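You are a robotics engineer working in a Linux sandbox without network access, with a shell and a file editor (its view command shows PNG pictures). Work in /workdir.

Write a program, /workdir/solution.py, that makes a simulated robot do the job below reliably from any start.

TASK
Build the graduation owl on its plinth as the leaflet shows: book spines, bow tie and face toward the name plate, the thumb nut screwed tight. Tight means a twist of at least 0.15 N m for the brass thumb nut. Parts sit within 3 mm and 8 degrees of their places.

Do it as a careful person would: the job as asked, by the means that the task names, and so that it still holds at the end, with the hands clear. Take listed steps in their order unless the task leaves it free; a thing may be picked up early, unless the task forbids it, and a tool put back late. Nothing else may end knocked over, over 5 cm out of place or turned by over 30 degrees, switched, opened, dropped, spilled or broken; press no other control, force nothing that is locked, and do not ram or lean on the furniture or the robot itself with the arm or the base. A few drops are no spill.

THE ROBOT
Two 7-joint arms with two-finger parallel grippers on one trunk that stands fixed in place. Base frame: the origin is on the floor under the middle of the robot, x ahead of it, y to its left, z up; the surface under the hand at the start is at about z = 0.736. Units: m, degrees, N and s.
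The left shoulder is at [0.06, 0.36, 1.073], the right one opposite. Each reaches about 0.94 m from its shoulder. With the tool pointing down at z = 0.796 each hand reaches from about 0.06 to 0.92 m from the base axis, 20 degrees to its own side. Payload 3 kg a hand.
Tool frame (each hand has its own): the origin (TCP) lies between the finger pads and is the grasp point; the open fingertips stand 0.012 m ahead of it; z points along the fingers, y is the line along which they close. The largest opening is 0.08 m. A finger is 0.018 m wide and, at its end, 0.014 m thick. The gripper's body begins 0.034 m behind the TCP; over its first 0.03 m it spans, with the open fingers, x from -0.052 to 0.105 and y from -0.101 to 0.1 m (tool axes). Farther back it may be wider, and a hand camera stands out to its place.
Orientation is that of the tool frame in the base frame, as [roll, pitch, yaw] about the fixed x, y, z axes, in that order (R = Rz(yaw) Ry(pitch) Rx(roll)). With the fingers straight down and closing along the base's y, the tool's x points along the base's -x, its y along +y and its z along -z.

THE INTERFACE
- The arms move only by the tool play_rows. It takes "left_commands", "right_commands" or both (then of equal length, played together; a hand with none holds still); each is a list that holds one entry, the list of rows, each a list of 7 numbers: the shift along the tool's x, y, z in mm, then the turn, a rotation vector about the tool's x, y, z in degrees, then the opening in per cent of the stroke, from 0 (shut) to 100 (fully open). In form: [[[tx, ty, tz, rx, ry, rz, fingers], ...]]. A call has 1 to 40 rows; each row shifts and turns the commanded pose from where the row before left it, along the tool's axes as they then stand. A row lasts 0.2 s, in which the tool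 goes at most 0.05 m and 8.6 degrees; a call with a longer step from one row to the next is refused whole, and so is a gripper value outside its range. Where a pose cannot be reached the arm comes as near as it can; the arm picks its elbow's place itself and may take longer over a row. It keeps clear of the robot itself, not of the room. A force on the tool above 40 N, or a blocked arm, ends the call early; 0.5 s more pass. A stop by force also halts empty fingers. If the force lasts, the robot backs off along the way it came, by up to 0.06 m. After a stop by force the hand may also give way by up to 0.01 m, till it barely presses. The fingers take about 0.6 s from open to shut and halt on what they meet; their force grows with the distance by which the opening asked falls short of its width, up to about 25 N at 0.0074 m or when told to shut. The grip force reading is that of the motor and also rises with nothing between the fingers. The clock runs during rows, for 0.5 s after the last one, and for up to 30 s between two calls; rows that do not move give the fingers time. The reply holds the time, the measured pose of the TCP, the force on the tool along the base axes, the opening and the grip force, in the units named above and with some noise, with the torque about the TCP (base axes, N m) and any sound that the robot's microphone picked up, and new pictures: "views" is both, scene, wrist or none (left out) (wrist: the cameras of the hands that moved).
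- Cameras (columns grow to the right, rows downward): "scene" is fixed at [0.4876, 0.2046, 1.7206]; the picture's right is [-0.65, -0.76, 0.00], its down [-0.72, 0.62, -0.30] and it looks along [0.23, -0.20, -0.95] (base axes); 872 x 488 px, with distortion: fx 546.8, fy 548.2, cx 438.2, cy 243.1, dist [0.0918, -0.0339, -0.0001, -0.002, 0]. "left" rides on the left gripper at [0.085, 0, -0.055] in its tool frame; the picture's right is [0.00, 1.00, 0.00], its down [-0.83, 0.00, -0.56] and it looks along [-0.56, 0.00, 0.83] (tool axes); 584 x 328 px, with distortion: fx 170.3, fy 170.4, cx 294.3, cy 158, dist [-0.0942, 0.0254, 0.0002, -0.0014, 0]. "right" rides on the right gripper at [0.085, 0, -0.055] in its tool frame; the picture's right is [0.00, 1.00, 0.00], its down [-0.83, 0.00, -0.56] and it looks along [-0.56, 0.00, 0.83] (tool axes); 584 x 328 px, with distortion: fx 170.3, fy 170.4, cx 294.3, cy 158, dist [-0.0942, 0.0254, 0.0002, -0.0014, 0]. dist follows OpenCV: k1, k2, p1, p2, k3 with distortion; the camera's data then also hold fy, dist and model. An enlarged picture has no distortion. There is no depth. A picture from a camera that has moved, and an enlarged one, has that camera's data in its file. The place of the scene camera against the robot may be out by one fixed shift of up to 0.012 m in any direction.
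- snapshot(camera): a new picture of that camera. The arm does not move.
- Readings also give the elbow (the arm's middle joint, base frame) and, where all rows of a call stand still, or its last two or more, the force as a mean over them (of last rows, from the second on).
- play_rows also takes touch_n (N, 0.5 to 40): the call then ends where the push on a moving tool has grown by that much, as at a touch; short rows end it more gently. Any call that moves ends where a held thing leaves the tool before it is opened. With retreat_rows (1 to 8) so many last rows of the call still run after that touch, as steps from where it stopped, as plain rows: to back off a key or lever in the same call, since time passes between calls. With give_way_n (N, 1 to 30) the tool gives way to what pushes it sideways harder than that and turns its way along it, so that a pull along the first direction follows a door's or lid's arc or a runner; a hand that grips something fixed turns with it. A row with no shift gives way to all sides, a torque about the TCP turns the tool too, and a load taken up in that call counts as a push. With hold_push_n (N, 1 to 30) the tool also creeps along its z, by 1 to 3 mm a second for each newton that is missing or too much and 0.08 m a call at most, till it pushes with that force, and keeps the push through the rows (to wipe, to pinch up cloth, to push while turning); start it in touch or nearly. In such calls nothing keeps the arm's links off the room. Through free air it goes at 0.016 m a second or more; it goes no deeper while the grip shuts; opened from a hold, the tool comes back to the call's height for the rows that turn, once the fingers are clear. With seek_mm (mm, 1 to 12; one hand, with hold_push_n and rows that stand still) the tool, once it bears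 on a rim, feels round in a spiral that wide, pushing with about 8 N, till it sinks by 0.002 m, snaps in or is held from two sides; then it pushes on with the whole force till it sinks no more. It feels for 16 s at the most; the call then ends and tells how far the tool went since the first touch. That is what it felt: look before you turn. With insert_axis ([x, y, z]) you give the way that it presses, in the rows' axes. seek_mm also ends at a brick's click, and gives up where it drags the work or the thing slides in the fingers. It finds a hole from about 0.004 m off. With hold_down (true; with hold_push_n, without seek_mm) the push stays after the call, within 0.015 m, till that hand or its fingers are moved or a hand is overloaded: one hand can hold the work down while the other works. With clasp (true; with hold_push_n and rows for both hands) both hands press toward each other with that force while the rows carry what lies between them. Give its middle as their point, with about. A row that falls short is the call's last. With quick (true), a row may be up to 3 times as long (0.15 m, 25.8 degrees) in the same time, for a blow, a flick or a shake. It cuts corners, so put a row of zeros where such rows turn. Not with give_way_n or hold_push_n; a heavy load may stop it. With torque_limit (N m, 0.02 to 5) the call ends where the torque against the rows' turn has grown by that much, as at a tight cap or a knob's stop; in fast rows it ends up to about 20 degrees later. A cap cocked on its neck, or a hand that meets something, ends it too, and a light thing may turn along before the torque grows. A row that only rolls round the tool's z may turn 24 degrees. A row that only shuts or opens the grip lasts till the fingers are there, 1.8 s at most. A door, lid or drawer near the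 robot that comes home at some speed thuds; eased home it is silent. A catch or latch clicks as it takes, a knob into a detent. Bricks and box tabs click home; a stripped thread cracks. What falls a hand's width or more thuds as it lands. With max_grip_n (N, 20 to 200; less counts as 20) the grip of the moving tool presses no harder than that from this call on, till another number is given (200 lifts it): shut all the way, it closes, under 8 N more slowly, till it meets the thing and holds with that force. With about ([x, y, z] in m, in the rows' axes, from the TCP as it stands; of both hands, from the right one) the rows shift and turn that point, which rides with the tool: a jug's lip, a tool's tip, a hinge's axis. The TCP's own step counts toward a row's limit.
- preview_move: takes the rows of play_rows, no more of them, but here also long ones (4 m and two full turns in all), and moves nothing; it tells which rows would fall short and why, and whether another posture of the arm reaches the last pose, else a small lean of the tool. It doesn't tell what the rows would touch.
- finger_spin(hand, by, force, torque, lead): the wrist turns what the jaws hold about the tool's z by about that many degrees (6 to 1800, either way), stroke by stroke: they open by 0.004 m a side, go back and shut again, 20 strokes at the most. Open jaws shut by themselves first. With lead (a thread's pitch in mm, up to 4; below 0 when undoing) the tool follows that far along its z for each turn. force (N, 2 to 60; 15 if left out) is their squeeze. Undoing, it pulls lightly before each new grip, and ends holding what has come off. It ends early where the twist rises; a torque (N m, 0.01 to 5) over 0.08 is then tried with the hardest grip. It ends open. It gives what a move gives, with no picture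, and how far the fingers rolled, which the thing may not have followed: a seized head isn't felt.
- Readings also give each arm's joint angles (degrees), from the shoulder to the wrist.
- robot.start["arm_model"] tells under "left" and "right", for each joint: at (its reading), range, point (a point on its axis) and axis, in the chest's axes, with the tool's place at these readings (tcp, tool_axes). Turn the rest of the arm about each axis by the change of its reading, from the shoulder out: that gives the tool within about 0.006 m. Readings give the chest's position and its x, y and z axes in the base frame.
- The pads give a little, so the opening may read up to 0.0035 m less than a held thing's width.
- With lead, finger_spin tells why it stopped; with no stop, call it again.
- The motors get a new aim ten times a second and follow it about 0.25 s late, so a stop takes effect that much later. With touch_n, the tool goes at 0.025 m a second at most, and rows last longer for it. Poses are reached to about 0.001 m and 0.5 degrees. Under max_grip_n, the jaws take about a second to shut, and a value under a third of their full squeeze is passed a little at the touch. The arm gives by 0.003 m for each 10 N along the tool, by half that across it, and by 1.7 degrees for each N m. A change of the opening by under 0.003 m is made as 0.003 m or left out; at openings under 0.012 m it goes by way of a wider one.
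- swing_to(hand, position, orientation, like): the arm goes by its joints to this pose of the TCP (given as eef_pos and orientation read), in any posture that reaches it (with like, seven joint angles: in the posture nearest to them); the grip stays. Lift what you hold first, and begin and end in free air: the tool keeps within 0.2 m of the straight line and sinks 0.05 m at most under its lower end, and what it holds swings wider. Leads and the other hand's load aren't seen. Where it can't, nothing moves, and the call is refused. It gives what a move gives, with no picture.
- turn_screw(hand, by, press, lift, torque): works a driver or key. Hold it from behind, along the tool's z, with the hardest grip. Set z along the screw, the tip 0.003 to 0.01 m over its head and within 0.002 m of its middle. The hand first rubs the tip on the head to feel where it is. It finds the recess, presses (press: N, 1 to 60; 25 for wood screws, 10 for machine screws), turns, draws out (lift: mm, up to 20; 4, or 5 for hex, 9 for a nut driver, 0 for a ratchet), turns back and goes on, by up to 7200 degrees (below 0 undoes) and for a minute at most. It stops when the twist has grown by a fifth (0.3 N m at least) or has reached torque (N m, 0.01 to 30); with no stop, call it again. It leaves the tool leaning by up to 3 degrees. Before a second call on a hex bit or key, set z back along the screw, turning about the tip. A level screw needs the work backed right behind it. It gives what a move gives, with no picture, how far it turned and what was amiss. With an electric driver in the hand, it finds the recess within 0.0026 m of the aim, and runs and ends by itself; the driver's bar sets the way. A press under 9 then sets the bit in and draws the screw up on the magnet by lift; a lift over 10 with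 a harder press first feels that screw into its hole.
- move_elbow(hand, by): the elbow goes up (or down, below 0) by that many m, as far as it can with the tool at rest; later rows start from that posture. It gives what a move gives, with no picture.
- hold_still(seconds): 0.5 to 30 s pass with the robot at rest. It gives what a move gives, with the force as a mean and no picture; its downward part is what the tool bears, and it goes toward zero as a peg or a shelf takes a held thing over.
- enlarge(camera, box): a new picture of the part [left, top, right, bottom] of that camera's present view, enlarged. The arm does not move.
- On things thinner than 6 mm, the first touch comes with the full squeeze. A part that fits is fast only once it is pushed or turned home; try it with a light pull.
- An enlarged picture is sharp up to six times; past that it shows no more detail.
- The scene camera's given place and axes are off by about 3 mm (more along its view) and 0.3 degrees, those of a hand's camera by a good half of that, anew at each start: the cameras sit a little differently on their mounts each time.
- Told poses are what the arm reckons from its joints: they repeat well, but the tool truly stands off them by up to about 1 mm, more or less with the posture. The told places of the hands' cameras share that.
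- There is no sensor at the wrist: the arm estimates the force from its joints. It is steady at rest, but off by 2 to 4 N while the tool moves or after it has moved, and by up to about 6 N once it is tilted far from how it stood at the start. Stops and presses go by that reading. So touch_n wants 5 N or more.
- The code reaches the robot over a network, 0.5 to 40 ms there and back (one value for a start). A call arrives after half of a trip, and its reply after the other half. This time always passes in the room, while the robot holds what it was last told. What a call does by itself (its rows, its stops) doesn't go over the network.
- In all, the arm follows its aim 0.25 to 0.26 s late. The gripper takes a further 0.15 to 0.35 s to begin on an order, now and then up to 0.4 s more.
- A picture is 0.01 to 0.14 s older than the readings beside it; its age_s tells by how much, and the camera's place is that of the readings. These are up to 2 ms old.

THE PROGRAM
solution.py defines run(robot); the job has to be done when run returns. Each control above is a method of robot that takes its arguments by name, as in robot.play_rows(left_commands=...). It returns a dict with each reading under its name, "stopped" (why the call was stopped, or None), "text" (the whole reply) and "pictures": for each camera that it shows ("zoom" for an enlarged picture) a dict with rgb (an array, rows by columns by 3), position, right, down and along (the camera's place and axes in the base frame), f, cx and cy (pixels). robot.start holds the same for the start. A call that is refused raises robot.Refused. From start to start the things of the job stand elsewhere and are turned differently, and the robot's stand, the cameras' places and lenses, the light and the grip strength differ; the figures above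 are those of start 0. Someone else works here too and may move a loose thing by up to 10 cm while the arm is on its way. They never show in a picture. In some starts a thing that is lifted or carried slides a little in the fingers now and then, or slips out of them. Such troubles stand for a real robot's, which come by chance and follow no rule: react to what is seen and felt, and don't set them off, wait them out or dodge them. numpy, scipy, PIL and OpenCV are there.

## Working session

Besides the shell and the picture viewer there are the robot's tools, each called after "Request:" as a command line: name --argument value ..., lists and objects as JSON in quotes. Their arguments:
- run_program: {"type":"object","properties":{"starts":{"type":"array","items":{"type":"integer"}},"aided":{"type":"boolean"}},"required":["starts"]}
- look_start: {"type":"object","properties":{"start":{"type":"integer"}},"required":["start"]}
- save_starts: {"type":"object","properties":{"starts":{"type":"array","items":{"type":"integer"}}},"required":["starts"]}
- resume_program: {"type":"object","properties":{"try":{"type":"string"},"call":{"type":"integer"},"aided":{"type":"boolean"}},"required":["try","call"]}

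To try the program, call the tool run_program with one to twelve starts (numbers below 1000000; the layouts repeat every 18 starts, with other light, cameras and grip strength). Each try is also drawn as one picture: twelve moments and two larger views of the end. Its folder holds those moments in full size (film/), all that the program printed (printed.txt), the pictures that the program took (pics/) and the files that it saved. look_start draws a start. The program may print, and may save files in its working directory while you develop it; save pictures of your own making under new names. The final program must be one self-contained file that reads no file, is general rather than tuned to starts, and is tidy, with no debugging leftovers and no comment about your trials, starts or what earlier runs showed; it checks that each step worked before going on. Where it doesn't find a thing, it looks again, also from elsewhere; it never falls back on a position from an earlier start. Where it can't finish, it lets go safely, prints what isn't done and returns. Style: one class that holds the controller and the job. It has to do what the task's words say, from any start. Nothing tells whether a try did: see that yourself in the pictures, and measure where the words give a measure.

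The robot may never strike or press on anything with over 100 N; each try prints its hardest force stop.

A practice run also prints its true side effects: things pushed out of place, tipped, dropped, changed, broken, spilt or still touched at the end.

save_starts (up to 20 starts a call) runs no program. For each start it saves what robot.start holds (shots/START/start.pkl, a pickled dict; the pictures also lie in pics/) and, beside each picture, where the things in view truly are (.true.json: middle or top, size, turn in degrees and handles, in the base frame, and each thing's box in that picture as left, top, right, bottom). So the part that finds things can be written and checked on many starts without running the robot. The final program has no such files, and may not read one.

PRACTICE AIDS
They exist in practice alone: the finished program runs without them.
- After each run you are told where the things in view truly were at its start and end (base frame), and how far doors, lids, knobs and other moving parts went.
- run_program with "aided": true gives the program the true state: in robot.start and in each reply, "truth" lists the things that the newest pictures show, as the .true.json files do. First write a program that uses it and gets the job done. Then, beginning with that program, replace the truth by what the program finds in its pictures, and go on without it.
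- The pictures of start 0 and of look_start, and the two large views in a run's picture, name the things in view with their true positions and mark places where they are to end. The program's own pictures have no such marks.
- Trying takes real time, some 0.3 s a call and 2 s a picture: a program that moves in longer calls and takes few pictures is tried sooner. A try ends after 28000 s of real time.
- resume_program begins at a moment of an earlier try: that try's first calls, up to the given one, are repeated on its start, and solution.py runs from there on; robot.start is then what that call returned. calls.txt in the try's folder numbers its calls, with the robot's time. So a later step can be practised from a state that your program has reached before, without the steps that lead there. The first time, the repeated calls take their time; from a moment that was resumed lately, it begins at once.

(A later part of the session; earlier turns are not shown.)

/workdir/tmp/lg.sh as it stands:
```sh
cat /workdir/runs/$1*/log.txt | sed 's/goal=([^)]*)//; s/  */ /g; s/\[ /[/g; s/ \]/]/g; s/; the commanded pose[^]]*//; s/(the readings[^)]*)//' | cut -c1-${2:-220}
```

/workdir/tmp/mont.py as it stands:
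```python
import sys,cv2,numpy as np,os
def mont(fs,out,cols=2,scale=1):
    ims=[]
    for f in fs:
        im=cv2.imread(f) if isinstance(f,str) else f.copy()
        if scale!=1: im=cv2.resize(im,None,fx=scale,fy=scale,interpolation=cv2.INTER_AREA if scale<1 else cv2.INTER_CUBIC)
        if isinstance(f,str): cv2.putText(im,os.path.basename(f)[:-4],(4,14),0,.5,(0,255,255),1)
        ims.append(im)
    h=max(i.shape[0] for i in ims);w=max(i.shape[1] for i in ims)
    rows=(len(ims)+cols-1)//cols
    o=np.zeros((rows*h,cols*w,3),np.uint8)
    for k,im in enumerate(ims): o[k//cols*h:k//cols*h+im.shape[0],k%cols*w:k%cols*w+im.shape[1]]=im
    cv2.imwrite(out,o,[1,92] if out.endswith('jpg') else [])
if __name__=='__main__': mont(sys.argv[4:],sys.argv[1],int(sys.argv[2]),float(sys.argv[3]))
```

Request:
run_program --starts '[0,3,4,6,10,11]' --aided true

```text
start 0: the program ran to its end; ended at 1180 s after 812 calls; force stops 0; side effects: none; picture: runs/019_start0/film.png
truly, at the start (base frame, m): owl plinth middle [0.615, 0.029, 0.834], turned -21.0 degrees; red wooden book middle [0.643, 0.234, 0.744], turned -7.0 degrees; green wooden book middle [0.613, 0.331, 0.744], turned 68.0 degrees; blue wooden book middle [0.787, 0.116, 0.744], turned 156.0 degrees; owl body middle [0.742, 0.219, 0.762], turned 13.0 degrees; owl wing middle [0.828, -0.253, 0.759], turned 24.0 degrees; owl wing middle [0.802, -0.186, 0.759], turned -113.0 degrees; bow tie collar middle [0.608, -0.247, 0.742], turned -14.0 degrees; owl head middle [0.806, -0.014, 0.756], turned -18.0 degrees; mortarboard middle [0.838, -0.152, 0.744], turned -77.0 degrees; gold tassel middle [0.654, -0.133, 0.772], turned -113.0 degrees; brass thumb nut middle [0.727, 0.01, 0.743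], turned -4.0 degrees; crayon box middle [0.571, -0.331, 0.749], turned -97.0 degrees; wing stand middle [0.622, -0.118, 0.765], turned -113.0 degrees; raisin box middle [0.564, -0.426, 0.749], turned -94.0 degrees; sticker box middle [0.557, -0.521, 0.749], turned -91.0 degrees
truly, at the end (base frame, m): owl plinth middle [0.591, 0.023, 0.834], turned -17.0 degrees; red wooden book middle [0.591, 0.023, 0.758], turned -17.0 degrees; green wooden book middle [0.591, 0.023, 0.774], turned -16.0 degrees; blue wooden book middle [0.591, 0.024, 0.79], turned -18.0 degrees; owl body middle [0.591, 0.024, 0.824], turned -16.0 degrees; owl wing middle [0.615, 0.017, 0.829], turned -17.0 degrees; owl wing middle [0.567, 0.031, 0.829], turned 164.0 degrees; bow tie collar middle [0.589, 0.016, 0.855], turned -17.0 degrees; owl head middle [0.59, 0.021, 0.881], turned -17.0 degrees; mortarboard middle [0.591, 0.024, 0.909], turned 163.0 degrees; gold tassel middle [0.608, 0.011, 0.907], turned -36.0 degrees; brass thumb nut middle [0.591, 0.023, 0.931], turned 163.0 degrees; raisin box middle [0.564, -0.426, 0.749], turned -94.0 degrees; crayon box middle [0.571, -0.331, 0.749], turned -97.0 degrees; sticker box middle [0.557, -0.521, 0.749], turned -91.0 degrees; wing stand middle [0.62, -0.118, 0.765], turned -113.0 degrees
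Trouble: the wing keeps sliding in the hand.
Trouble: the right hand did not get there (out of reach).
Trouble: the mortarboard does not go onto the plinth.
Trouble: the mortarboard has turned in the hand.
The owl is built and its nut is tight.

start 3: the program ran to its end; ended at 851 s after 736 calls; force stops 0; side effects: none; picture: runs/019_start3/film.png
truly, at the start (base frame, m): owl plinth middle [0.798, 0.076, 0.841], turned -137.0 degrees; red wooden book middle [0.566, 0.146, 0.75], turned 162.0 degrees; green wooden book middle [0.612, 0.324, 0.75], turned 8.0 degrees; blue wooden book middle [0.688, 0.213, 0.75], turned -164.0 degrees; owl body middle [0.813, 0.243, 0.768], turned 137.0 degrees; owl wing middle [0.558, -0.056, 0.75], turned -78.0 degrees; owl wing middle [0.533, -0.157, 0.766], turned 30.0 degrees; bow tie collar middle [0.577, 0.027, 0.748], turned -171.0 degrees; owl head middle [0.672, 0.116, 0.762], turned -174.0 degrees; mortarboard middle [0.777, -0.092, 0.75], turned -20.0 degrees; gold tassel middle [0.688, -0.087, 0.778], turned -78.0 degrees; brass thumb nut middle [0.555, -0.111, 0.75], turned -78.0 degrees; crayon box middle [0.584, -0.342, 0.755], turned -90.0 degrees; raisin box middle [0.588, -0.437, 0.755], turned -87.0 degrees; wing stand middle [0.654, -0.093, 0.771], turned -78.0 degrees; sticker box middle [0.592, -0.532, 0.755], turned -84.0 degrees
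truly, at the end (base frame, m): owl plinth middle [0.778, 0.076, 0.841], turned -89.0 degrees; red wooden book middle [0.778, 0.076, 0.764], turned -89.0 degrees; green wooden book middle [0.778, 0.076, 0.78], turned -90.0 degrees; blue wooden book middle [0.778, 0.076, 0.796], turned -90.0 degrees; owl body middle [0.778, 0.076, 0.83], turned -89.0 degrees; owl wing middle [0.558, -0.056, 0.75], turned -78.0 degrees; owl wing middle [0.62, -0.076, 0.78], turned 102.0 degrees; bow tie collar middle [0.577, 0.027, 0.748], turned -171.0 degrees; owl head middle [0.672, 0.116, 0.762], turned -174.0 degrees; mortarboard middle [0.777, -0.092, 0.75], turned -20.0 degrees; gold tassel middle [0.689, -0.087, 0.778], turned -78.0 degrees; brass thumb nut middle [0.555, -0.111, 0.75], turned -78.0 degrees; crayon box middle [0.584, -0.342, 0.755], turned -90.0 degrees; raisin box middle [0.588, -0.437, 0.755], turned -87.0 degrees; sticker box middle [0.592, -0.532, 0.755], turned -84.0 degrees
Trouble: the wing is not where it was.
Trouble: the wing is not where it was.
Trouble: the wing is not to be seen.
Trouble: no grip takes the wing to its place.
Trouble: no grip takes the wing to its place.
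Trouble: no grip takes the wing to its place.
Trouble: no grip takes the wing to its place.
Not done: wing, second wing, collar, head, mortarboard, tassel, nut.

start 4: the program ran to its end; ended at 602 s after 621 calls; force stops 0; side effects: none; picture: runs/019_start4/film.png
truly, at the start (base frame, m): owl plinth middle [0.764, 0.04, 0.837], turned -80.0 degrees; red wooden book middle [0.605, 0.215, 0.747], turned -107.0 degrees; green wooden book middle [0.7, 0.327, 0.747], turned 124.0 degrees; blue wooden book middle [0.722, 0.203, 0.747], turned -75.0 degrees; owl body middle [0.818, 0.236, 0.765], turned -149.0 degrees; owl wing middle [0.572, 0.023, 0.762], turned 84.0 degrees; owl wing middle [0.664, 0.111, 0.762], turned 168.0 degrees; bow tie collar middle [0.86, -0.059, 0.745], turned -166.0 degrees; owl head middle [0.817, 0.15, 0.759], turned 2.0 degrees; mortarboard middle [0.807, -0.171, 0.747], turned -42.0 degrees; gold tassel middle [0.698, -0.13, 0.775], turned -106.0 degrees; brass thumb nut middle [0.851, 0.045, 0.746], turned 151.0 degrees; wing stand middle [0.665, -0.119, 0.768], turned -106.0 degrees; crayon box middle [0.62, -0.343, 0.752], turned -89.0 degrees; raisin box middle [0.627, -0.438, 0.752], turned -86.0 degrees
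truly, at the end (base frame, m): owl plinth middle [0.764, 0.04, 0.837], turned -81.0 degrees; red wooden book middle [0.763, 0.04, 0.761], turned -81.0 degrees; green wooden book middle [0.764, 0.04, 0.777], turned -81.0 degrees; blue wooden book middle [0.764, 0.04, 0.793], turned -82.0 degrees; owl body middle [0.764, 0.04, 0.827], turned -81.0 degrees; owl wing middle [0.76, 0.065, 0.832], turned 99.0 degrees; owl wing middle [0.767, 0.016, 0.832], turned -81.0 degrees; bow tie collar middle [0.86, -0.059, 0.745], turned -166.0 degrees; owl head middle [0.817, 0.15, 0.759], turned 2.0 degrees; mortarboard middle [0.807, -0.171, 0.747], turned -42.0 degrees; gold tassel middle [0.698, -0.129, 0.775], turned -106.0 degrees; brass thumb nut middle [0.851, 0.045, 0.746], turned 151.0 degrees; crayon box middle [0.62, -0.343, 0.752], turned -89.0 degrees; raisin box middle [0.627, -0.438, 0.752], turned -86.0 degrees; sticker box middle [0.634, -0.533, 0.752], turned -83.0 degrees
Trouble: the green book is not where it was.
Trouble: the wing is not where it was.
Trouble: no grip takes the collar to its place.
Trouble: no grip takes the collar to its place.
Trouble: no grip takes the collar to its place.
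Trouble: no grip takes the collar to its place.
Trouble: no grip takes the collar to its place.
Trouble: no grip takes the collar to its place.
Trouble: no grip takes the collar to its place.
Not done: collar, head, mortarboard, tassel, nut.

start 6: the program ran to its end; ended at 336 s after 400 calls; force stops 0; side effects: none; picture: runs/019_start6/film.png
truly, at the start (base frame, m): owl plinth middle [0.796, 0.116, 0.841], turned -89.0 degrees; red wooden book middle [0.756, 0.258, 0.751], turned 59.0 degrees; green wooden book middle [0.821, 0.383, 0.751], turned -118.0 degrees; blue wooden book middle [0.885, 0.016, 0.751], turned 75.0 degrees; owl body middle [0.647, 0.285, 0.769], turned -15.0 degrees; owl wing middle [0.762, -0.054, 0.765], turned 144.0 degrees; owl wing middle [0.63, -0.102, 0.766], turned 70.0 degrees; bow tie collar middle [0.781, -0.166, 0.749], turned -115.0 degrees; owl head middle [0.884, 0.242, 0.763], turned 180.0 degrees; mortarboard middle [0.736, -0.089, 0.751], turned -117.0 degrees; gold tassel middle [0.685, 0.018, 0.779], turned -89.0 degrees; brass thumb nut middle [0.698, 0.176, 0.75], turned 75.0 degrees; crayon box middle [0.612, -0.254, 0.756], turned -96.0 degrees; raisin box middle [0.607, -0.349, 0.756], turned -93.0 degrees; wing stand middle [0.65, 0.019, 0.772], turned -89.0 degrees; sticker box middle [0.603, -0.444, 0.756], turned -90.0 degrees
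truly, at the end (base frame, m): owl plinth middle [0.795, 0.118, 0.841], turned -89.0 degrees; red wooden book middle [0.794, 0.118, 0.765], turned -89.0 degrees; green wooden book middle [0.794, 0.118, 0.781], turned -90.0 degrees; blue wooden book middle [0.885, 0.016, 0.751], turned 75.0 degrees; owl body middle [0.647, 0.285, 0.769], turned -15.0 degrees; owl wing middle [0.762, -0.054, 0.765], turned 144.0 degrees; owl wing middle [0.63, -0.102, 0.766], turned 70.0 degrees; bow tie collar middle [0.781, -0.166, 0.749], turned -115.0 degrees; owl head middle [0.884, 0.242, 0.763], turned 180.0 degrees; mortarboard middle [0.736, -0.089, 0.751], turned -117.0 degrees; gold tassel middle [0.685, 0.018, 0.779], turned -89.0 degrees; brass thumb nut middle [0.698, 0.176, 0.75], turned 75.0 degrees; raisin box middle [0.607, -0.349, 0.756], turned -93.0 degrees; sticker box middle [0.603, -0.444, 0.756], turned -90.0 degrees; crayon box middle [0.612, -0.254, 0.756], turned -96.0 degrees
Trouble: no grip takes the blue book to its place.
Trouble: no grip takes the blue book to its place.
Trouble: no grip takes the blue book to its place.
Trouble: no grip takes the blue book to its place.
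Trouble: no grip takes the blue book to its place.
Trouble: no grip takes the blue book to its place.
Trouble: no grip takes the blue book to its place.
Not done: blue book, body, wing, second wing, collar, head, mortarboard, tassel, nut.

start 10: the program ran to its end; ended at 753 s after 699 calls; force stops 0; side effects: none; picture: runs/019_start10/film.png
truly, at the start (base frame, m): owl plinth middle [0.585, 0.225, 0.838], turned 124.0 degrees; red wooden book middle [0.712, 0.18, 0.748], turned -90.0 degrees; green wooden book middle [0.611, 0.376, 0.748], turned 163.0 degrees; blue wooden book middle [0.796, 0.079, 0.748], turned -115.0 degrees; owl body middle [0.758, 0.359, 0.766], turned 98.0 degrees; owl wing middle [0.841, -0.025, 0.763], turned 39.0 degrees; owl wing middle [0.748, 0.266, 0.763], turned 31.0 degrees; bow tie collar middle [0.885, -0.155, 0.746], turned -72.0 degrees; owl head middle [0.803, 0.181, 0.76], turned 76.0 degrees; mortarboard middle [0.726, -0.125, 0.748], turned -115.0 degrees; gold tassel middle [0.686, -0.021, 0.776], turned -85.0 degrees; brass thumb nut middle [0.598, -0.104, 0.748], turned 78.0 degrees; crayon box middle [0.583, -0.245, 0.753], turned -92.0 degrees; wing stand middle [0.651, -0.023, 0.769], turned -85.0 degrees; raisin box middle [0.585, -0.34, 0.753], turned -89.0 degrees; folded yellow t-shirt middle [0.856, -0.331, 0.775], turned -88.0 degrees
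truly, at the end (base frame, m): owl plinth middle [0.584, 0.228, 0.838], turned 124.0 degrees; red wooden book middle [0.584, 0.228, 0.762], turned 125.0 degrees; green wooden book middle [0.583, 0.229, 0.778], turned 125.0 degrees; blue wooden book middle [0.583, 0.229, 0.794], turned 124.0 degrees; owl body middle [0.584, 0.229, 0.828], turned 125.0 degrees; owl wing middle [0.598, 0.209, 0.834], turned -55.0 degrees; owl wing middle [0.569, 0.249, 0.834], turned 125.0 degrees; bow tie collar middle [0.885, -0.155, 0.746], turned -72.0 degrees; owl head middle [0.803, 0.181, 0.76], turned 76.0 degrees; mortarboard middle [0.726, -0.125, 0.748], turned -115.0 degrees; gold tassel middle [0.686, -0.021, 0.776], turned -85.0 degrees; brass thumb nut middle [0.598, -0.104, 0.748], turned 78.0 degrees; raisin box middle [0.585, -0.34, 0.753], turned -89.0 degrees; sticker box middle [0.587, -0.435, 0.753], turned -86.0 degrees; crayon box middle [0.583, -0.245, 0.753], turned -92.0 degrees
Trouble: the body is not where it was.
Trouble: the second wing keeps sliding in the hand.
Trouble: the right hand did not get there (stopped in row 4 (right hand): the force on the tool changed by as much as was asked; the commanded pose now lies on the row's line, as far along as the tool got).
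Trouble: the right hand did not get there (out of reach).
Trouble: the right hand did not get there (out of reach).
Trouble: the right hand did not get there (out of reach).
Trouble: the right hand did not get there (out of reach).
Trouble: the right hand did not get there (out of reach).
Trouble: the right hand did not get there (stopped in row 4 (right hand): the force on the tool changed by as much as was asked; the commanded pose now lies on the row's line, as far along as the tool got).
Not done: collar, head, mortarboard, tassel, nut.

start 11: the program ran to its end; ended at 898 s after 548 calls; force stops 0; side effects: none; picture: runs/019_start11/film.png
truly, at the start (base frame, m): owl plinth middle [0.643, -0.081, 0.845], turned 179.0 degrees; red wooden book middle [0.638, 0.092, 0.755], turned 120.0 degrees; green wooden book middle [0.622, 0.241, 0.755], turned -30.0 degrees; blue wooden book middle [0.901, 0.217, 0.755], turned -174.0 degrees; owl body middle [0.749, 0.214, 0.773], turned -100.0 degrees; owl wing middle [0.603, -0.245, 0.77], turned -171.0 degrees; owl wing middle [0.759, 0.031, 0.77], turned -106.0 degrees; bow tie collar middle [0.594, -0.341, 0.753], turned -97.0 degrees; owl head middle [0.805, -0.054, 0.767], turned -124.0 degrees; mortarboard middle [0.849, -0.302, 0.755], turned 167.0 degrees; gold tassel middle [0.704, -0.182, 0.783], turned -91.0 degrees; brass thumb nut middle [0.796, -0.189, 0.754], turned 130.0 degrees; wing stand middle [0.669, -0.18, 0.776], turned -91.0 degrees; crayon box middle [0.588, -0.408, 0.76], turned -95.0 degrees; raisin box middle [0.585, -0.503, 0.76], turned -92.0 degrees; gift tray middle [0.813, -0.51, 0.762], turned -92.0 degrees
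truly, at the end (base frame, m): owl plinth middle [0.642, -0.081, 0.845], turned 79.0 degrees; red wooden book middle [0.642, -0.082, 0.769], turned 80.0 degrees; green wooden book middle [0.641, -0.081, 0.785], turned 79.0 degrees; blue wooden book middle [0.642, -0.081, 0.801], turned 80.0 degrees; owl body middle [0.642, -0.081, 0.835], turned 83.0 degrees; owl wing middle [0.638, -0.106, 0.84], turned -97.0 degrees; owl wing middle [0.644, -0.057, 0.84], turned 83.0 degrees; bow tie collar middle [0.649, -0.083, 0.866], turned 79.0 degrees; owl head middle [0.645, -0.082, 0.892], turned 79.0 degrees; mortarboard middle [0.642, -0.082, 0.92], turned 169.0 degrees; gold tassel middle [0.653, -0.064, 0.918], turned 59.0 degrees; brass thumb nut middle [0.642, -0.081, 0.942], turned -178.0 degrees; crayon box middle [0.588, -0.408, 0.76], turned -95.0 degrees; raisin box middle [0.585, -0.503, 0.76], turned -92.0 degrees; sticker box middle [0.582, -0.598, 0.76], turned -89.0 degrees; wing stand middle [0.666, -0.19, 0.776], turned -90.0 degrees
Trouble: the body is not where it was.
Trouble: the nut does not sit in its place.
The owl is built and its nut is tight.
```

```bash
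cd /workdir; for s in 0 3 4 6 10 11; do tail -1 runs/019_start$s/log.txt; done; sh tmp/lg.sh 019_start0 190 | sed -n '/ADD wing/,/ADD collar/p' | cut -c1-175 | head -60
```

```text
 812 1180 END real 1270 built 11
 736  851 END real 816 built 4
 621  602 END real 571 built 6
 400  336 END real 328 built 2
 699  753 END real 739 built 6
 548  898 END real 1042 built 11
 209 268 ADD wing
 209 268 plan wing -> cost=7.28 hand=right grip=grip(z[-0.5 0. -0.9] x[0.9 -0. -0.5] at[2. -0. 32.9]) last=True 1s
 213 289 measure wing #47 q1.37 (799.6,-192.0,735.3 y-112.3 t0.5) moved [0.1 1.8 0.1 0.5 -0. 1.2] err[0.2 0.1 -0.3 y1 T0]
 215 291 measure wing #48 q1.40 (799.6,-191.8,735.0 y-112.4 t0.5) moved [0. 0.2 -0.3 -0. 0. -0.1] err[0.2 0.3 -0.6 y1 T0]
 220 298 grasp True #49 q1.38 moved [-0.1 0.3 -0.7 0. 0.4 0.] (799.4,-192.9,755.9 y-112.4 t0.4) err[0.1 0.5 0.2 y1 T0] op34.6
 220 298 plan wing -> cost=11.32 hand=right grip=grip(z[-0.5 0. -0.9] x[0.9 0. -0.5] at[1.2 -0.1 32.2]) last=False 1s
 220 298 PUT_DOWN (737.5,-251.3,738.1 y-90.0 t65.5)
 222 304 !! move_elbow ['right hand out of reach, approached as far as the arm can: row 1'] [32.7, 59.1, -19.1, 77.4, -18.7, 59.7, -58.1]
 224 305 grasp False #50 q1.30 moved [-2.4 0.3 1.5 0.3 -6.5 1.] (737.6,-250.4,749.8 y-91.5 t59.0) err[-0.2 0.1 0.0 y-4 T61] op34.4
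 226 306 grasp True #51 q1.35 moved [0.1 -0.1 -0.2 -0.1 -0.5 -0.4] (737.4,-250.9,746.3 y-89.8 t65.1) err[0.4 0.2 1.0 y-3 T67] op34.4
 228 309 lower 0 -> 1.30 1s
 230 312 plan wing -> cost=2.30 hand=right grip=grip(z[-0.5 0. -0.9] x[0.9 -0. -0.5] at[2. -0. 32.9]) last=True 0s
 233 314 measure wing #52 q1.22 (737.3,-251.8,738.5 y-89.9 t66.4) moved [-0.2 -0.5 0.4 -1. -0.1 0.3] err[0.1 -0.7 -0.4 y0 T67]
 235 316 measure wing #53 q1.21 (737.1,-251.9,738.5 y-88.2 t66.2) moved [-0.2 -0.1 -0. 0.2 0.7 0.] err[-0.0 -0.8 -0.3 y2 T67]
 240 323 grasp True #54 q1.31 moved [0.1 0.4 0.1 0.1 -0.6 0.2] (736.8,-251.7,757.6 y-90.1 t64.8) err[-0.3 -0.7 0.4 y-1 T66] op34.4
 240 323 plan wing -> cost=12.14 hand=right grip=grip(z[-0.5 -0. -0.9] x[0.9 0. -0.5] at[1.5 0.4 33.3]) last=False 1s
 240 323 PUT_DOWN (749.4,-248.1,738.1 y-60.0 t65.5)
 242 326 grasp True #55 q1.32 moved [-0.2 0.1 -0.3 -0.1 0.2 0.1] (749.1,-248.2,752.5 y-60.1 t65.6) err[0.2 -0.3 -0.0 y-1 T67] op34.4
 244 329 lower 0 -> 0.28 1s
 246 332 plan wing -> cost=2.69 hand=right grip=grip(z[-0.5 0. -0.9] x[0.9 -0. -0.5] at[2. -0. 32.9]) last=True 0s
 249 334 measure wing #56 q1.24 (749.3,-248.3,738.7 y-59.0 t66.4) moved [-0.1 -0.2 0.6 -1. -0.1 -0.] err[0.3 -0.4 -0.2 y1 T67]
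 251 337 measure wing #57 q1.22 (749.2,-248.2,738.1 y-59.7 t65.5) moved [-0.1 0.1 -0.6 0.9 0.2 0.] err[0.2 -0.3 -0.4 y0 T67]
 256 343 grasp True #58 q1.32 moved [0.3 -0.5 -0.8 0.2 0. -0.4] (749.1,-248.3,758.4 y-59.4 t65.5) err[-0.0 -0.5 -0.1 y2 T66] op34.4
 256 343 plan wing -> cost=11.33 hand=right grip=grip(z[-0.5 -0. -0.9] x[0.9 -0. -0.5] at[1.6 0.1 32.1]) last=False 1s
 256 343 PUT_DOWN (737.5,-251.3,738.1 y-90.0 t65.5)
 258 347 grasp True #59 q1.31 moved [0. -0. 0.3 0.2 -0.1 -0.] (736.8,-251.2,751.7 y-90.2 t65.2) err[-0.2 -0.1 0.3 y2 T66] op34.4
 260 349 lower 0 -> 0.33 1s
 262 352 plan wing -> cost=2.30 hand=right grip=grip(z[-0.5 0. -0.9] x[0.9 -0. -0.5] at[2. -0. 32.9]) last=True 0s
 265 355 measure wing #60 q1.26 (738.3,-251.6,738.6 y-90.2 t66.6) moved [0.8 -0.3 0.5 -1.1 0. -0.3] err[0.4 -0.5 -0.4 y-0 T67]
 267 357 measure wing #61 q1.23 (738.3,-251.5,738.6 y-90.5 t66.1) moved [-0. 0.1 0. 0.4 -0.1 -0.] err[0.4 -0.4 -0.2 y-0 T67]
 272 364 grasp True #62 q1.21 moved [0.6 0. -0.6 0.1 -0.2 -0.] (738.6,-251.5,758.2 y-90.3 t65.3) err[-0.3 -0.4 0.8 y1 T66] op34.6
 272 364 plan wing -> cost=11.33 hand=right grip=grip(z[-0.5 -0. -0.9] x[0.9 0. -0.5] at[1.7 0.2 33.]) last=False 1s
 272 364 PUT_DOWN (737.5,-251.3,738.1 y-90.0 t65.5)
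 274 366 grasp True #63 q1.27 moved [-0.7 -0.4 -0. 0.1 -0.3 -0.2] (737.2,-251.1,751.5 y-90.0 t65.0) err[0.2 -0.1 0.2 y1 T66] op34.6
 276 369 lower 0 -> 0.42 1s
 278 372 plan wing -> cost=2.30 hand=right grip=grip(z[-0.5 0. -0.9] x[0.9 -0. -0.5] at[2. -0. 32.9]) last=True 0s
 281 374 measure wing #64 q1.23 (737.6,-251.2,738.7 y-90.9 t66.9) moved [0.1 0.1 0.6 -1.4 -0.2 -0.3] err[-0.3 -0.0 -0.4 y-1 T67]
 283 377 measure wing #65 q1.15 (737.5,-251.2,738.3 y-93.4 t66.3) moved [-0.2 -0. -0.4 0.6 -1. -0.2] err[-0.4 -0.1 -0.5 y-3 T67]
 288 384 grasp True #66 q1.25 moved [-0.2 -0. -0.4 0.4 -0.6 -0.3] (737.0,-251.3,758.8 y-90.3 t64.9) err[0.0 -0.3 -0.5 y1 T66] op34.4
 288 384 plan wing -> cost=12.11 hand=right grip=grip(z[-0.5 -0. -0.9] x[0.9 -0. -0.5] at[1.2 0.2 32.8]) last=False 1s
 288 384 PUT_DOWN (749.4,-248.1,738.1 y-60.0 t65.5)
 290 387 grasp True #67 q1.30 moved [-0.1 0. -0. -0.1 0.1 0.1] (749.2,-248.4,752.3 y-60.4 t65.5) err[0.2 -0.5 -0.2 y1 T67] op34.4
 292 390 lower 0 -> 0.39 1s
 294 393 plan wing -> cost=2.69 hand=right grip=grip(z[-0.5 0. -0.9] x[0.9 -0. -0.5] at[2. -0. 32.9]) last=True 0s
 297 395 measure wing #68 q1.24 (749.7,-247.5,738.5 y-66.6 t66.0) moved [0.3 0.6 0.4 0.9 -2.5 -0.8] err[-0.2 0.5 -0.2 y-7 T67]
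 299 397 measure wing #69 q1.21 (749.3,-247.7,738.4 y-58.8 t66.1) moved [-0.4 -0.3 -0.1 -1.7 2.8 0.5] err[-0.6 0.2 -0.4 y1 T67]
 304 405 grasp True #70 q1.36 moved [-0. 0.4 0. 0.2 -0.3 0.] (749.2,-248.0,758.4 y-60.5 t65.2) err[0.2 -0.1 0.1 y-1 T67] op34.4
 304 405 plan wing -> cost=11.17 hand=right grip=grip(z[-0.5 -0. -0.9] x[0.9 -0. -0.5] at[1.6 0.2 33.]) last=True 1s
 304 405 MOUNT (564.7,20.7,807.0 y-165.4 t0.1)
 308 413 measure body #71 q1.17 (595.4,28.0,797.4 y13.7 t0.1) moved [-0.7 -0.8 -1.3 -0.1 0. -0.9] err[-0.6 -1.0 -0.6 y-0 T0]
 309 413 grasp False #72 q1.39 moved [-1.5 -0.1 0.2 0.2 -1.2 -0.4] (595.9,-31.3,848.2 y-165.4 t1.2) err[-0.0 -0.5 -0.3 y-0 T2] op34.4
 311 416 grasp False #73 q1.27 moved [1.3 -0.1 -1.3 -0.4 3.8 0.2] (562.0,19.9,830.4 y-166.2 t3.9) err[0.2 -0.3 0.3 y-0 T1] op34.4
 313 418 grasp False #74 q1.29 moved [-0.6 -0.1 1.1 0.2 -2.9 0.1] (565.1,20.2,823.5 y-166.4 t3.0) err[0.5 -0.3 -0.8 y-0 T5] op34.4
 315 419 grasp False #75 q1.26 moved [1.2 0.3 -1.1 -0.2 2.9 0.2] (562.2,20.4,824.7 y-166.4 t2.7) err[-0.1 0.1 -0.2 y-0 T2] op34.4
 317 420 grasp False #76 q1.28 moved [-1.1 -0.2 1.1 0.2 -3. -0.1] (565.2,20.4,823.6 y-166.4 t2.8) err[-0.3 -0.2 -0.7 y-0 T5] op34.4
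 318 421 RAISED RuntimeError('the wing keeps sliding in the hand') ['mount:1607', 'insert:1550', 'hover:1526']
 318 421 RECOVER
 319 423 SURVEY wing
 343 433 identify 1s z0.7354 wall0.61 doubt [] missing [] #77 q1.20
 343 433 leaf plin[-0.6 -2.2 1.2 y0 T0] stan[-0.4 -1.6 -0.6 y-0 T0] red [-0.5 -0.8 0.7 y0 T0] gree[-0.6 -1.8 0.7 y-1 T0] blue[0.4 -1.8 0.7 y1 T0] body[-1.3 -2.7 -0.6 y-1 T0] h
```

```bash
cd /workdir; cat > tmp/k.sh <<'EOF'
# lines around each trouble
sh /workdir/tmp/lg.sh $1 400 | sed 's/grip=grip//; s/hand=//; s/out of reach, approached as far as the arm can: //; s/RuntimeError//' | grep -v "move_elbow\| leaf \|RECOVER\|SURVEY" | grep -B${2:-3} "RAISED" | cut -c1-${3:-200}
EOF
sh tmp/k.sh 019_start0 3 | tail -n +5; echo; sh tmp/k.sh 019_start3 3 | head -24; echo; sh tmp/k.sh 019_start4 2 | head -12
```

```text
--
 366 469 MOUNT (563.9,19.2,807.0 y-165.8 t0.1)
 370 483 !! play_rows ['right hand row 9 (row 9: joint 2, 7 at its end (1 is at the shoulder); short by 0.011 m and 1.0 degrees)'] 
 370 483 follow FAILED right (587.6,-31.8,890.7 y12.3 t138.5) aim (587.9,-33.9,879.7 y13.1 t138.0) [116.3, 98.8, -82.9, 125.5, 119.5, 51.4, -208.5] [0.5, -1.8, -0.6]
 370 483 RAISED ('the right hand did not get there (out of reach)') ['mount:1607', 'insert:1548', 'sight:1359', 'travel:1065', 'reach:1009']
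--
 610 806 !! play_rows ["stopped in row 2 (right hand): the force on the tool changed by as much as was asked] 
 610 806 follow FAILED right (601.3,8.9,926.5 y-76.6 t147.7) aim (600.9,10.1,920.1 y-76.5 t147.6) [-8.6, 32.5, 41.2, 110.3, 17.6, 37.2, -90.4] [-1.3, -0.4, -0.8]
 610 806 lower 4.00 -> 10.34 4s
 611 808 RAISED ('the mortarboard does not go onto the plinth') ['mount:1611', 'insert:1559']
--
 644 833 measure plinth #142 q1.54 (596.4,28.3,735.3 y14.7 t0.2) moved [0.7 0.4 0.3 0. 0. 0.4] err[0.2 -1.2 -0.2 y1 T0]
 645 833 grasp True #143 q0.53 moved [-0.4 -0.5 -0.3 0.5 -1. 0.4] (543.3,58.6,952.3 y103.8 t0.8) err[0.3 -1.5 -2.7 y1 T14] op55.4
 647 836 grasp FAIL #144 q0.44 moved [0. 0. 0. -0. 0. -0.] (596.1,28.1,942.3 y104.7 t0.5) err[0.0 -1.0 -1.7 y1 T10] op55.4
 647 836 RAISED ('the mortarboard has turned in the hand') ['mount:1611', 'insert:1550', 'hover:1522', 'check_grasp:1341']

 293 418 plan wing -> cost=1.16 right (z[-0.7 0. -0.7] x[-0.7 0. 0.7] at[4.7 0. 32.4]) last=True 0s
 298 423 measure wing #57 q0.78 (618.1,-70.0,757.1 y101.8 t4.6) moved [0.4 -3.5 -0.6 -4.6 -0.7 0.1] err[-0.8 1.2 0.9 y-0 T5]
 300 425 measure wing #58 q0.67 (618.1,-70.0,757.1 y101.8 t4.6) moved [0. 0. 0. -0. 0. -0.] err[-0.8 1.2 0.9 y-0 T5]
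 300 425 RAISED ('the wing is not where it was') ['add:1667', 'pick:1499', 'approach:1490', 'measure:1301']
--
 349 467 ADD wing
 349 467 plan wing -> cost=1.37 right (z[-0.7 0. -0.7] x[-0.7 0. 0.7] at[4.7 0. 32.4]) last=True 0s
 355 474 measure wing #61 q0.51 (618.3,-70.4,757.1 y101.7 t4.6) moved [0. 0. 0. -0. -0. 0.] err[-0.6 0.8 0.9 y-0 T5]
 355 474 RAISED ('the wing is not where it was') ['add:1667', 'pick:1499', 'approach:1485', 'measure:1301']
--
 404 522 examine nut #63 q1.37 (555.2,-109.9,743.0 y5.5 t0.0) err[0.2 1.1 0.4 y-7 T0]
 449 549 identify 9s z0.7430 wall0.59 doubt [] missing ['nut', 'wing'] #64 q1.09
 449 549 ADD wing
 449 549 RAISED ('the wing is not to be seen') ['add:1657']
--
 539 633 identify 12s z0.7430 wall0.59 doubt [] missing ['nut', 'second wing'] #67 q1.10
 539 633 ADD wing
 539 633 plan wing -> cost=inf 0s
 539 633 RAISED ('no grip takes the wing to its place') ['add:1662']
--
 584 685 examine nut #69 q1.25 (555.2,-109.8,743.0 y21.0 t0.0) err[0.2 1.2 0.4 y-6 T0]
 584 685 ADD wing
 584 685 plan wing -> cost=inf 0s
 584 685 RAISED ('no grip takes the wing to its place') ['add:1662']

 84 99 measure green book #11 q1.80 (699.5,327.9,738.1 y124.3 t0.1) moved [0.5 1.8 -0.9 -0.1 0. 0.1] err[-0.5 0.9 -0.9 y0 T0]
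 86 102 measure green book #12 q0.68 (699.5,327.9,738.1 y124.3 t0.1) moved [0. 0. 0. -0. -0. -0.] err[-50.5 17.9 -0.9 y1 T0]
 86 102 RAISED ('the green book is not where it was') ['add:1667', 'pick:1499', 'approach:1490', 'measure:1301']
--
 247 305 plan wing -> cost=0.66 left (z[-0.7 0. -0.7] x[-0.7 0. 0.7] at[4.7 0. 32.4]) last=True 0s
 250 312 measure wing #49 q-0.00 (645.5,-78.0,752.1 y74.2 t0.0) moved [0. 0. 0. 0. 0. -0.] err[0.7 2.4 -0.5 y0 T5]
 250 312 RAISED ('the wing is not where it was') ['add:1667', 'pick:1499', 'approach:1485', 'measure:1301']
--
 367 446 ADD collar
 367 446 plan collar -> cost=inf 0s
 367 446 RAISED ('no grip takes the collar to its place') ['add:1662']
--
```

```bash
cd /workdir; sh tmp/k.sh 019_start10 4 | head -30; echo; sh tmp/k.sh 019_start11 8;  sh tmp/lg.sh 019_start0 | tail -14
```

```text
 149 198 ADD body
 149 198 plan body -> cost=2.74 left (z[0.6 0.2 -0.7] x[0.7 0.3 0.7] at[-2.6 -0.9 32.9]) last=True 2s
 152 204 measure body #31 q1.47 (757.6,359.0,739.6 y98.6 t0.1) moved [2.4 1.4 0.1 0.1 0.1 0.2] err[-0.2 -0.0 -0.4 y1 T0]
 154 206 measure body #32 q0.51 (757.6,359.0,739.6 y98.6 t0.1) moved [0. 0. 0. 0. -0. -0.] err[-66.2 71.0 -0.4 y-6 T0]
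 154 206 RAISED ('the body is not where it was') ['add:1667', 'pick:1499', 'approach:1490', 'measure:1301']
--
 347 461 grasp False #80 q0.97 moved [-2.7 0.5 -1.6 -0.1 -3.9 -0.2] (605.1,200.0,834.9 y-55.4 t4.1) err[1.1 -1.2 -1.3 y-0 T0] op34.5
 349 463 grasp False #81 q0.95 moved [2.3 -0.2 1.6 -0.2 3.4 0.1] (601.5,203.7,830.2 y-56.1 t3.1) err[0.4 0.3 -0.1 y-0 T4] op34.5
 351 464 grasp False #82 q0.98 moved [-3. 0.2 -2.6 0. -5.1 -0.3] (604.8,199.0,828.8 y-55.2 t5.0) err[1.6 -1.8 -1.5 y-0 T1] op34.5
 353 465 grasp False #83 q1.04 moved [2.6 -0.4 2.2 0. 4. 0.3] (600.2,204.1,828.3 y-55.9 t4.0) err[0.4 0.5 -0.9 y0 T4] op34.5
 354 467 RAISED ('the second wing keeps sliding in the hand') ['mount:1607', 'insert:1550', 'hover:1526']
--
 396 508 measure collar #90 q1.52 (891.9,-152.9,739.6 y-72.0 t0.0) moved [-1. -1.5 0.1 -0. 0. 0.9] err[-0.1 -0.2 -0.3 y0 T0]
 398 510 measure collar #91 q1.51 (892.0,-152.8,739.5 y-71.9 t0.1) moved [0. 0.2 -0.2 -0.1 0.1 0.1] err[-0.1 -0.1 -0.5 y0 T0]
 399 513 !! play_rows ["stopped in row 4 (right hand): the force on the tool changed by as much as was asked] 
 399 513 follow FAILED right (890.3,-151.2,764.4 y4.4 t145.0) aim (890.3,-152.9,757.8 y4.1 t145.0) [7.6, 75.0, 9.5, 55.1, -40.1, 18.7, -142.1] [-1.6, -0.3, 2.7]
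 399 513 RAISED ("the right hand did not get there (stopped in row 4 (right hand): the force on the tool changed by as much as was asked]
--
 442 540 plan collar -> cost=12.02 right (z[0.1 0.5 -0.8] x[-0.2 -0.8 -0.5] at[-0.4 -1.5 18.2]) last=False 2s
 445 548 measure collar #93 q1.38 (892.5,-152.6,739.5 y-71.9 t0.1) moved [-0.2 -0.9 -0.1 0. -0.1 0.7] err[0.4 0.1 -0.5 y0 T0]
 447 550 measure collar #94 q1.37 (892.0,-152.6,740.2 y-72.0 t0.1) moved [-0.5 -0. 0.7 -0. 0. -0.] err[-0.0 0.1 0.2 y0 T0]
 448 553 follow FAILED right (890.8,-151.5,761.6 y-175.3 t147.9) aim (890.4,-152.7,757.7 y-176.0 t148.0) [10.5, 75.4, 5.6, 53.6, -27.4, 21.1, 29.0] [-2.2, 0.9, 6.8]
 448 553 RAISED ('the right hand did not get there (out of reach)') ['add:1667', 'pick:1499', 'approach:1494', 'reach:1009']
--
 491 578 plan collar -> cost=12.73 right (z[0.1 0.5 -0.8] x[-0.2 -0.8 -0.5] at[-0.4 -1.5 18.2]) last=False 2s
 494 586 measure collar #96 q1.42 (892.5,-152.5,739.4 y-71.9 t0.1) moved [-0.2 -0.9 -0.1 0. -0.1 0.6] err[0.4 0.2 -0.6 y0 T0]
 496 588 measure collar #97 q1.38 (892.4,-152.6,739.6 y-71.9 t0.3) moved [-0.1 -0.1 0.2 0. -0.1 -0.] err[0.3 0.1 -0.4 y0 T0]
 497 591 follow FAILED right (891.0,-151.8,761.9 y-175.5 t148.0) aim (890.8,-152.7,757.7 y-175.9 t148.0) [6.7, 76.2, 12.3, 52.6, -37.5, 23.0, 33.2] [-3.1, 1.0, 5.2]
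 497 591 RAISED ('the right hand did not get there (out of reach)') ['add:1667', 'pick:1499', 'approach:1494', 'reach:1009']
--

 163 235 lower 124.00 -> 124.26 3s
 164 235 grasp True #34 q1.60 moved [-0.3 -0.3 -0.6 0.1 -0.1 0.2] (640.4,-78.6,917.4 y178.9 t0.0) err[-0.6 -0.6 0.4 y-0 T0] op51.2
 165 241 lower 0.00 -> 0.45 8s
 168 244 measure blue book #35 q1.74 (641.0,-77.5,792.2 y179.5 t0.0) moved [0.4 0.7 -0.2 -0. -0.2 0.5] err[0.0 0.5 -0.8 y-1 T0]
 168 244 ADD body
 168 244 plan body -> cost=3.72 left (z[-0.7 0. -0.7] x[-0.7 0. 0.7] at[2.7 0. 32.9]) last=True 2s
 173 254 measure body #36 q1.63 (748.6,215.4,746.3 y-100.6 t0.1) moved [0.8 1.1 -0.1 0.1 -0. -0.4] err[-0.5 1.3 -0.7 y-1 T0]
 175 256 measure body #37 q0.62 (748.6,215.4,746.3 y-100.6 t0.1) moved [0. 0. 0. -0. 0. 0.] err[88.5 -10.7 -0.7 y-3 T0]
 175 256 RAISED ('the body is not where it was') ['add:1667', 'pick:1499', 'approach:1490', 'measure:1301']
--
 478 667 !! play_rows ["stopped in row 3 (right hand): the force on the tool changed by as much as was asked] 
 478 667 follow FAILED right (639.9,-78.8,954.7 y134.3 t179.9) aim (640.5,-78.7,954.5 y134.4 t179.7) [10.8, 24.5, 16.8, 103.8, -8.6, 53.1, 77.0] [-1.7, 0.8, 0.2]
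 478 667 lower 6 -> 6.22 3s
 478 667 TIGHTEN right
 479 726 !! finger_spin ['fingers rolled: 900.0', 'strokes: 6'] [22.2, 23.6, 3.8, 104.2, -0.7, 52.0, 72.2]
 480 726 follow_owl right -> 12.85 2s
 487 736 follow_owl right -> 0.16 2s
 488 736 measure nut #116 q1.62 (639.1,-78.1,939.2 y166.5 t0.4) moved [-0.3 0.4 4.6 -0.2 -0.4 -0.1] err[-1.0 0.9 1.6 y5 T0]
 488 736 RAISED ('the nut does not sit in its place') ['mount:1614']
 797 1019 !! play_rows ["stopped in row 3 (left hand): the force on the tool changed by as much as was asked] 
 797 1019 follow FAILED left (595.4,29.5,943.6 y-150.0 t179.9) aim (595.8,29.5,943.2 y-150.2 t179.8) [33.4, 21.9, -1.8, 108.4, 0.8, 49.6, 61.2] [-2.3, -1.3, 0.7]
 797 1019 lower 6 -> 6.40 2s
 797 1019 TIGHTEN left
 798 1070 !! finger_spin ['fingers rolled: 900.0', 'strokes: 6'] [4.4, 25.1, 29.6, 108.2, -15.5, 50.3, -109.3]
 799 1070 follow_owl left -> 1.36 2s
 800 1132 !! finger_spin ['fingers rolled: 900.0', 'strokes: 7'] [2.7, 25.7, 31.5, 108.6, -16.6, 49.9, -108.8]
 801 1132 follow_owl left -> 7.73 2s
 802 1162 !! finger_spin ['fingers rolled: 360.0', 'strokes: 4'] [2.3, 26.0, 32.0, 108.4, -16.8, 49.9, -109.4]
 803 1162 follow_owl left -> 20.41 2s
 810 1172 follow_owl left -> 2.22 2s
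 811 1172 measure nut #176 q1.66 (593.3,25.1,925.5 y-16.1 t0.7) moved [-0. -1.2 1.7 0.4 -0.6 1.] err[2.3 2.0 2.0 y1 T0]
 811 1172 RECOVER
 812 1180 END real 1270 built 11
```

```bash
cd /workdir; sh tmp/lg.sh 019_start11 170 | tail -13; grep -n finger_spin -B1 runs/019_start11/calls.txt | tr '\n' ' ';  grep -n finger_spin -B1 runs/019_start0/calls.txt | tr '\n' ' '; ls runs/019_start0/*.pkl; sh tmp/lg.sh 019_start0 170 | sed -n '/ADD mortar/,/ADD tassel/p' | grep -v "leaf\|!!" | head -42
```

```text
 530 761 leaf plin[-0.7 0.1 0.1 y0 T0] stan[-1.0 -0.7 -0.6 y-0 T0] red [-0.9 -1.3 -0.4 y-1 T0] gree[-0.9 -0.3 -0.4 y0 T0] blue[-0.9 -0.3 -0.4 y0 T0] head[-1.0 -0.2 0.6 y0
 530 761 ADD nut
 530 761 plan nut -> cost=0.00 hand=right grip=grip(z[0. 0. -1.] x[-1. 0. -0.] at[-0. 0. 14.5]) last=True 0s
 533 770 measure nut #118 q1.66 (641.8,-79.6,940.0 y175.4 t0.4) moved [2.9 -0.1 0.9 -0.1 0. 8.8] err[1.8 -0.5 2.5 y-2 T0]
 535 772 measure nut #119 q1.63 (641.5,-79.4,939.1 y170.6 t0.3) moved [-0.3 0.2 -1. 0.1 0. -4.8] err[1.5 -0.4 1.5 y-6 T0]
 536 775 TIGHTEN right
 537 829 !! finger_spin ['fingers rolled: 900.0', 'strokes: 6'] [25.4, 23.8, 0.4, 103.7, -1.3, 52.8, 33.8]
 538 829 follow_owl right -> 7.41 2s
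 539 883 !! finger_spin ['fingers rolled: 441.0', 'strokes: 6', 'stopped: the twist at the wrist rose to the torque asked for'] [12.1, 24.2, 15.1, 104.1, -9.1, 52.7, -42.
 540 883 follow_owl right -> 76.28 2s
 547 892 follow_owl right -> 3.30 2s
 547 892 RECOVER
 548 898 END real 1042 built 11
478-478 667.0 s play_rows 479:479 725.9 s finger_spin -- 536-536 775.4 s play_rows 537:537 828.6 s finger_spin 538-538 828.6 s snapshot 539:539 882.6 s finger_spin 797-797 1018.9 s play_rows 798:798 1070.0 s finger_spin 799-799 1070.0 s snapshot 800:800 1131.9 s finger_spin 801-801 1131.9 s snapshot 802:802 1161.6 s finger_spin runs/019_start0/cases.pkl
runs/019_start0/state0.pkl
runs/019_start0/state111.pkl
runs/019_start0/state137.pkl
runs/019_start0/state183.pkl
runs/019_start0/state209.pkl
runs/019_start0/state421.pkl
runs/019_start0/state497.pkl
runs/019_start0/state50.pkl
runs/019_start0/state526.pkl
runs/019_start0/state553.pkl
runs/019_start0/state67.pkl
runs/019_start0/state720.pkl
runs/019_start0/state759.pkl
 553 741 ADD mortarboard
 553 741 plan mortarboard -> cost=0.21 hand=right grip=grip(z[0.3 0. -1.] x[-1. 0. -0.3] at[-17.9 0. 16.9]) last=True 0s
 556 746 measure mortarboard #126 q1.17 (837.1,-152.8,735.8 y12.9 t0.1) moved [-0.9 0.8 0.3 -0.1 -0. -0.1] err[-0.9 -0.8 -0.2 y-0 T0]
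 558 749 measure mortarboard #127 q1.15 (837.0,-152.8,736.0 y12.9 t0.2) moved [-0.1 -0. 0.2 -0.1 0. -0.1] err[-1.0 -0.8 -0.0 y-0 T0]
 563 756 grasp True #128 q1.20 moved [-0.4 -0.2 -0.5 -0.1 -0.1 -0.2] (836.8,-152.7,755.7 y13.1 t0.1) err[-1.2 -0.7 -0.3 y0 T0] op55.4
 563 756 plan mortarboard -> cost=0.00 hand=right grip=grip(z[0.3 -0. -1.] x[-1. 0. -0.3] at[-17.9 0. 16.6]) last=True 0s
 563 756 MOUNT (595.7,28.6,901.8 y104.4 t0.1)
 569 763 measure plinth #129 q1.46 (596.4,27.8,735.7 y14.3 t0.2) moved [0.6 -0.4 -0.2 0.1 -0.1 -0.] err[0.2 -1.6 0.2 y0 T0]
 570 763 grasp False #130 q0.56 moved [4. 0.2 1.9 -0.3 14.5 -1.1] (523.1,67.6,960.4 y105.5 t14.4) err[0.6 -2.4 -2.9 y2 T0] op55.4
 572 766 grasp True #131 q0.70 moved [0. -0. 0.1 -0.2 0.2 -0.2] (596.1,28.3,942.9 y104.6 t0.3) err[0.0 -1.7 -3.1 y2 T14] op55.4
 574 769 follow FAILED right (601.2,8.8,926.7 y-77.4 t147.6) aim (600.4,9.4,921.0 y-77.3 t147.5) [-7.3, 31.8, 39.7, 110.5, 19.6, 37.2, -91.1] [-1.1, 0.7, -1.2]
 574 769 lower 4.00 -> 9.61 3s
 581 776 measure plinth #132 q1.59 (596.5,28.1,735.2 y14.6 t0.2) moved [0.1 0.3 -0.5 0. -0. 0.3] err[0.3 -1.2 -0.3 y1 T0]
 582 776 grasp True #133 q0.86 moved [-0.4 -0.4 -0.3 0.8 -0.8 1.1] (544.8,58.2,952.6 y103.2 t0.7) err[0.8 -0.9 -3.4 y0 T14] op55.4
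 584 778 grasp True #134 q0.71 moved [0.5 0.9 0.3 -0.8 0.5 -0.9] (595.0,28.1,941.7 y105.9 t0.6) err[-0.0 -1.8 -3.3 y1 T14] op55.4
 586 782 follow FAILED right (601.7,8.9,926.6 y-76.8 t147.8) aim (601.1,10.0,920.8 y-76.8 t147.8) [-7.5, 32.1, 40.1, 110.2, 18.5, 37.5, -90.7] [-1.0, 0.7, -1.1]
 586 782 lower 4.00 -> 9.84 3s
 593 788 measure plinth #135 q1.62 (596.3,28.4,735.2 y14.7 t0.2) moved [-0.2 0.2 -0. 0. 0. 0.1] err[0.1 -1.0 -0.3 y1 T0]
 594 788 grasp True #136 q0.63 moved [-0.5 -0.4 -0.6 0.3 -0.5 0.6] (544.0,58.1,952.7 y103.9 t0.5) err[0.0 -0.9 -3.3 y1 T14] op55.4
 596 791 grasp True #137 q0.59 moved [0.4 0.2 0.3 -0.2 0.7 -0.3] (595.8,28.2,941.7 y105.3 t0.6) err[-0.2 -1.8 -3.3 y1 T14] op55.4
 598 794 follow FAILED right (601.3,9.0,926.9 y-76.4 t147.6) aim (600.8,10.2,920.4 y-76.4 t147.6) [-8.2, 32.5, 40.7, 110.0, 18.0, 38.0, -90.8] [-0.9, 0.3, -1.4]
 598 794 lower 4.00 -> 10.50 4s
 605 800 measure plinth #138 q1.55 (596.5,28.4,735.1 y14.6 t0.2) moved [0.2 0. -0.1 0. -0. -0.1] err[0.3 -1.1 -0.4 y1 T0]
 606 800 grasp True #139 q0.71 moved [-0. -0.6 -0. 0.3 -0.1 0.2] (544.1,59.0,952.0 y104.5 t0.4) err[0.1 -1.0 -4.0 y0 T15] op55.4
 608 803 grasp True #140 q0.69 moved [-0. 0.7 -0.2 -0.4 0. -0.1] (595.0,28.2,942.7 y104.8 t0.1) err[0.0 -1.8 -3.3 y1 T15] op55.4
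 610 806 follow FAILED right (601.3,8.9,926.5 y-76.6 t147.7) aim (600.9,10.1,920.1 y-76.5 t147.6) [-8.6, 32.5, 41.2, 110.3, 17.6, 37.2, -90.4] [-1.3, -0.4, -0.8]
 610 806 lower 4.00 -> 10.34 4s
 611 808 RAISED RuntimeError('the mortarboard does not go onto the plinth') ['mount:1611', 'insert:1559']
 611 808 RECOVER
 612 810 SURVEY mortarboard
 636 821 identify 1s z0.7354 wall0.61 doubt [] missing [] #141 q1.26
 636 821 ADD mortarboard
 636 821 plan mortarboard -> cost=0.00 hand=right grip=grip(z[0.5 -0. -0.8] x[-0.8 0. -0.5] at[-18.9 -0.3 15.1]) last=True 0s
 636 821 MOUNT (595.1,27.9,901.1 y104.3 t0.2)
 644 833 measure plinth #142 q1.54 (596.4,28.3,735.3 y14.7 t0.2) moved [0.7 0.4 0.3 0. 0. 0.4] err[0.2 -1.2 -0.2 y1 T0]
 645 833 grasp True #143 q0.53 moved [-0.4 -0.5 -0.3 0.5 -1. 0.4] (543.3,58.6,952.3 y103.8 t0.8) err[0.3 -1.5 -2.7 y1 T14] op55.4
 647 836 grasp FAIL #144 q0.44 moved [0. 0. 0. -0. 0. -0.] (596.1,28.1,942.3 y104.7 t0.5) err[0.0 -1.0 -1.7 y1 T10] op55.4
 647 836 RAISED RuntimeError('the mortarboard has turned in the hand') ['mount:1611', 'insert:1550', 'hover:1522', 'check_grasp:1341']
 647 836 RECOVER
 648 838 SET_ASIDE
 650 844 follow FAILED right (786.7,-95.6,752.8 y-75.6 t148.4) aim (787.2,-95.8,750.4 y-75.6 t148.4) [9.1, 70.7, 8.7, 55.5, 27.9, 58.1, -108.0] [-1.0, 0.4, -0.6]
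 650 844 lower 0 -> 2.37 2s
```

```bash
cd /workdir; python tmp/mont.py tmp/m.jpg 3 1 runs/019_start0/ov/{128,130,131,073}.jpg runs/019_start3/ov/{057,061}.jpg runs/019_start4/ov/049.jpg runs/019_start10/ov/{081,090}.jpg
```

```text
(no output)
```

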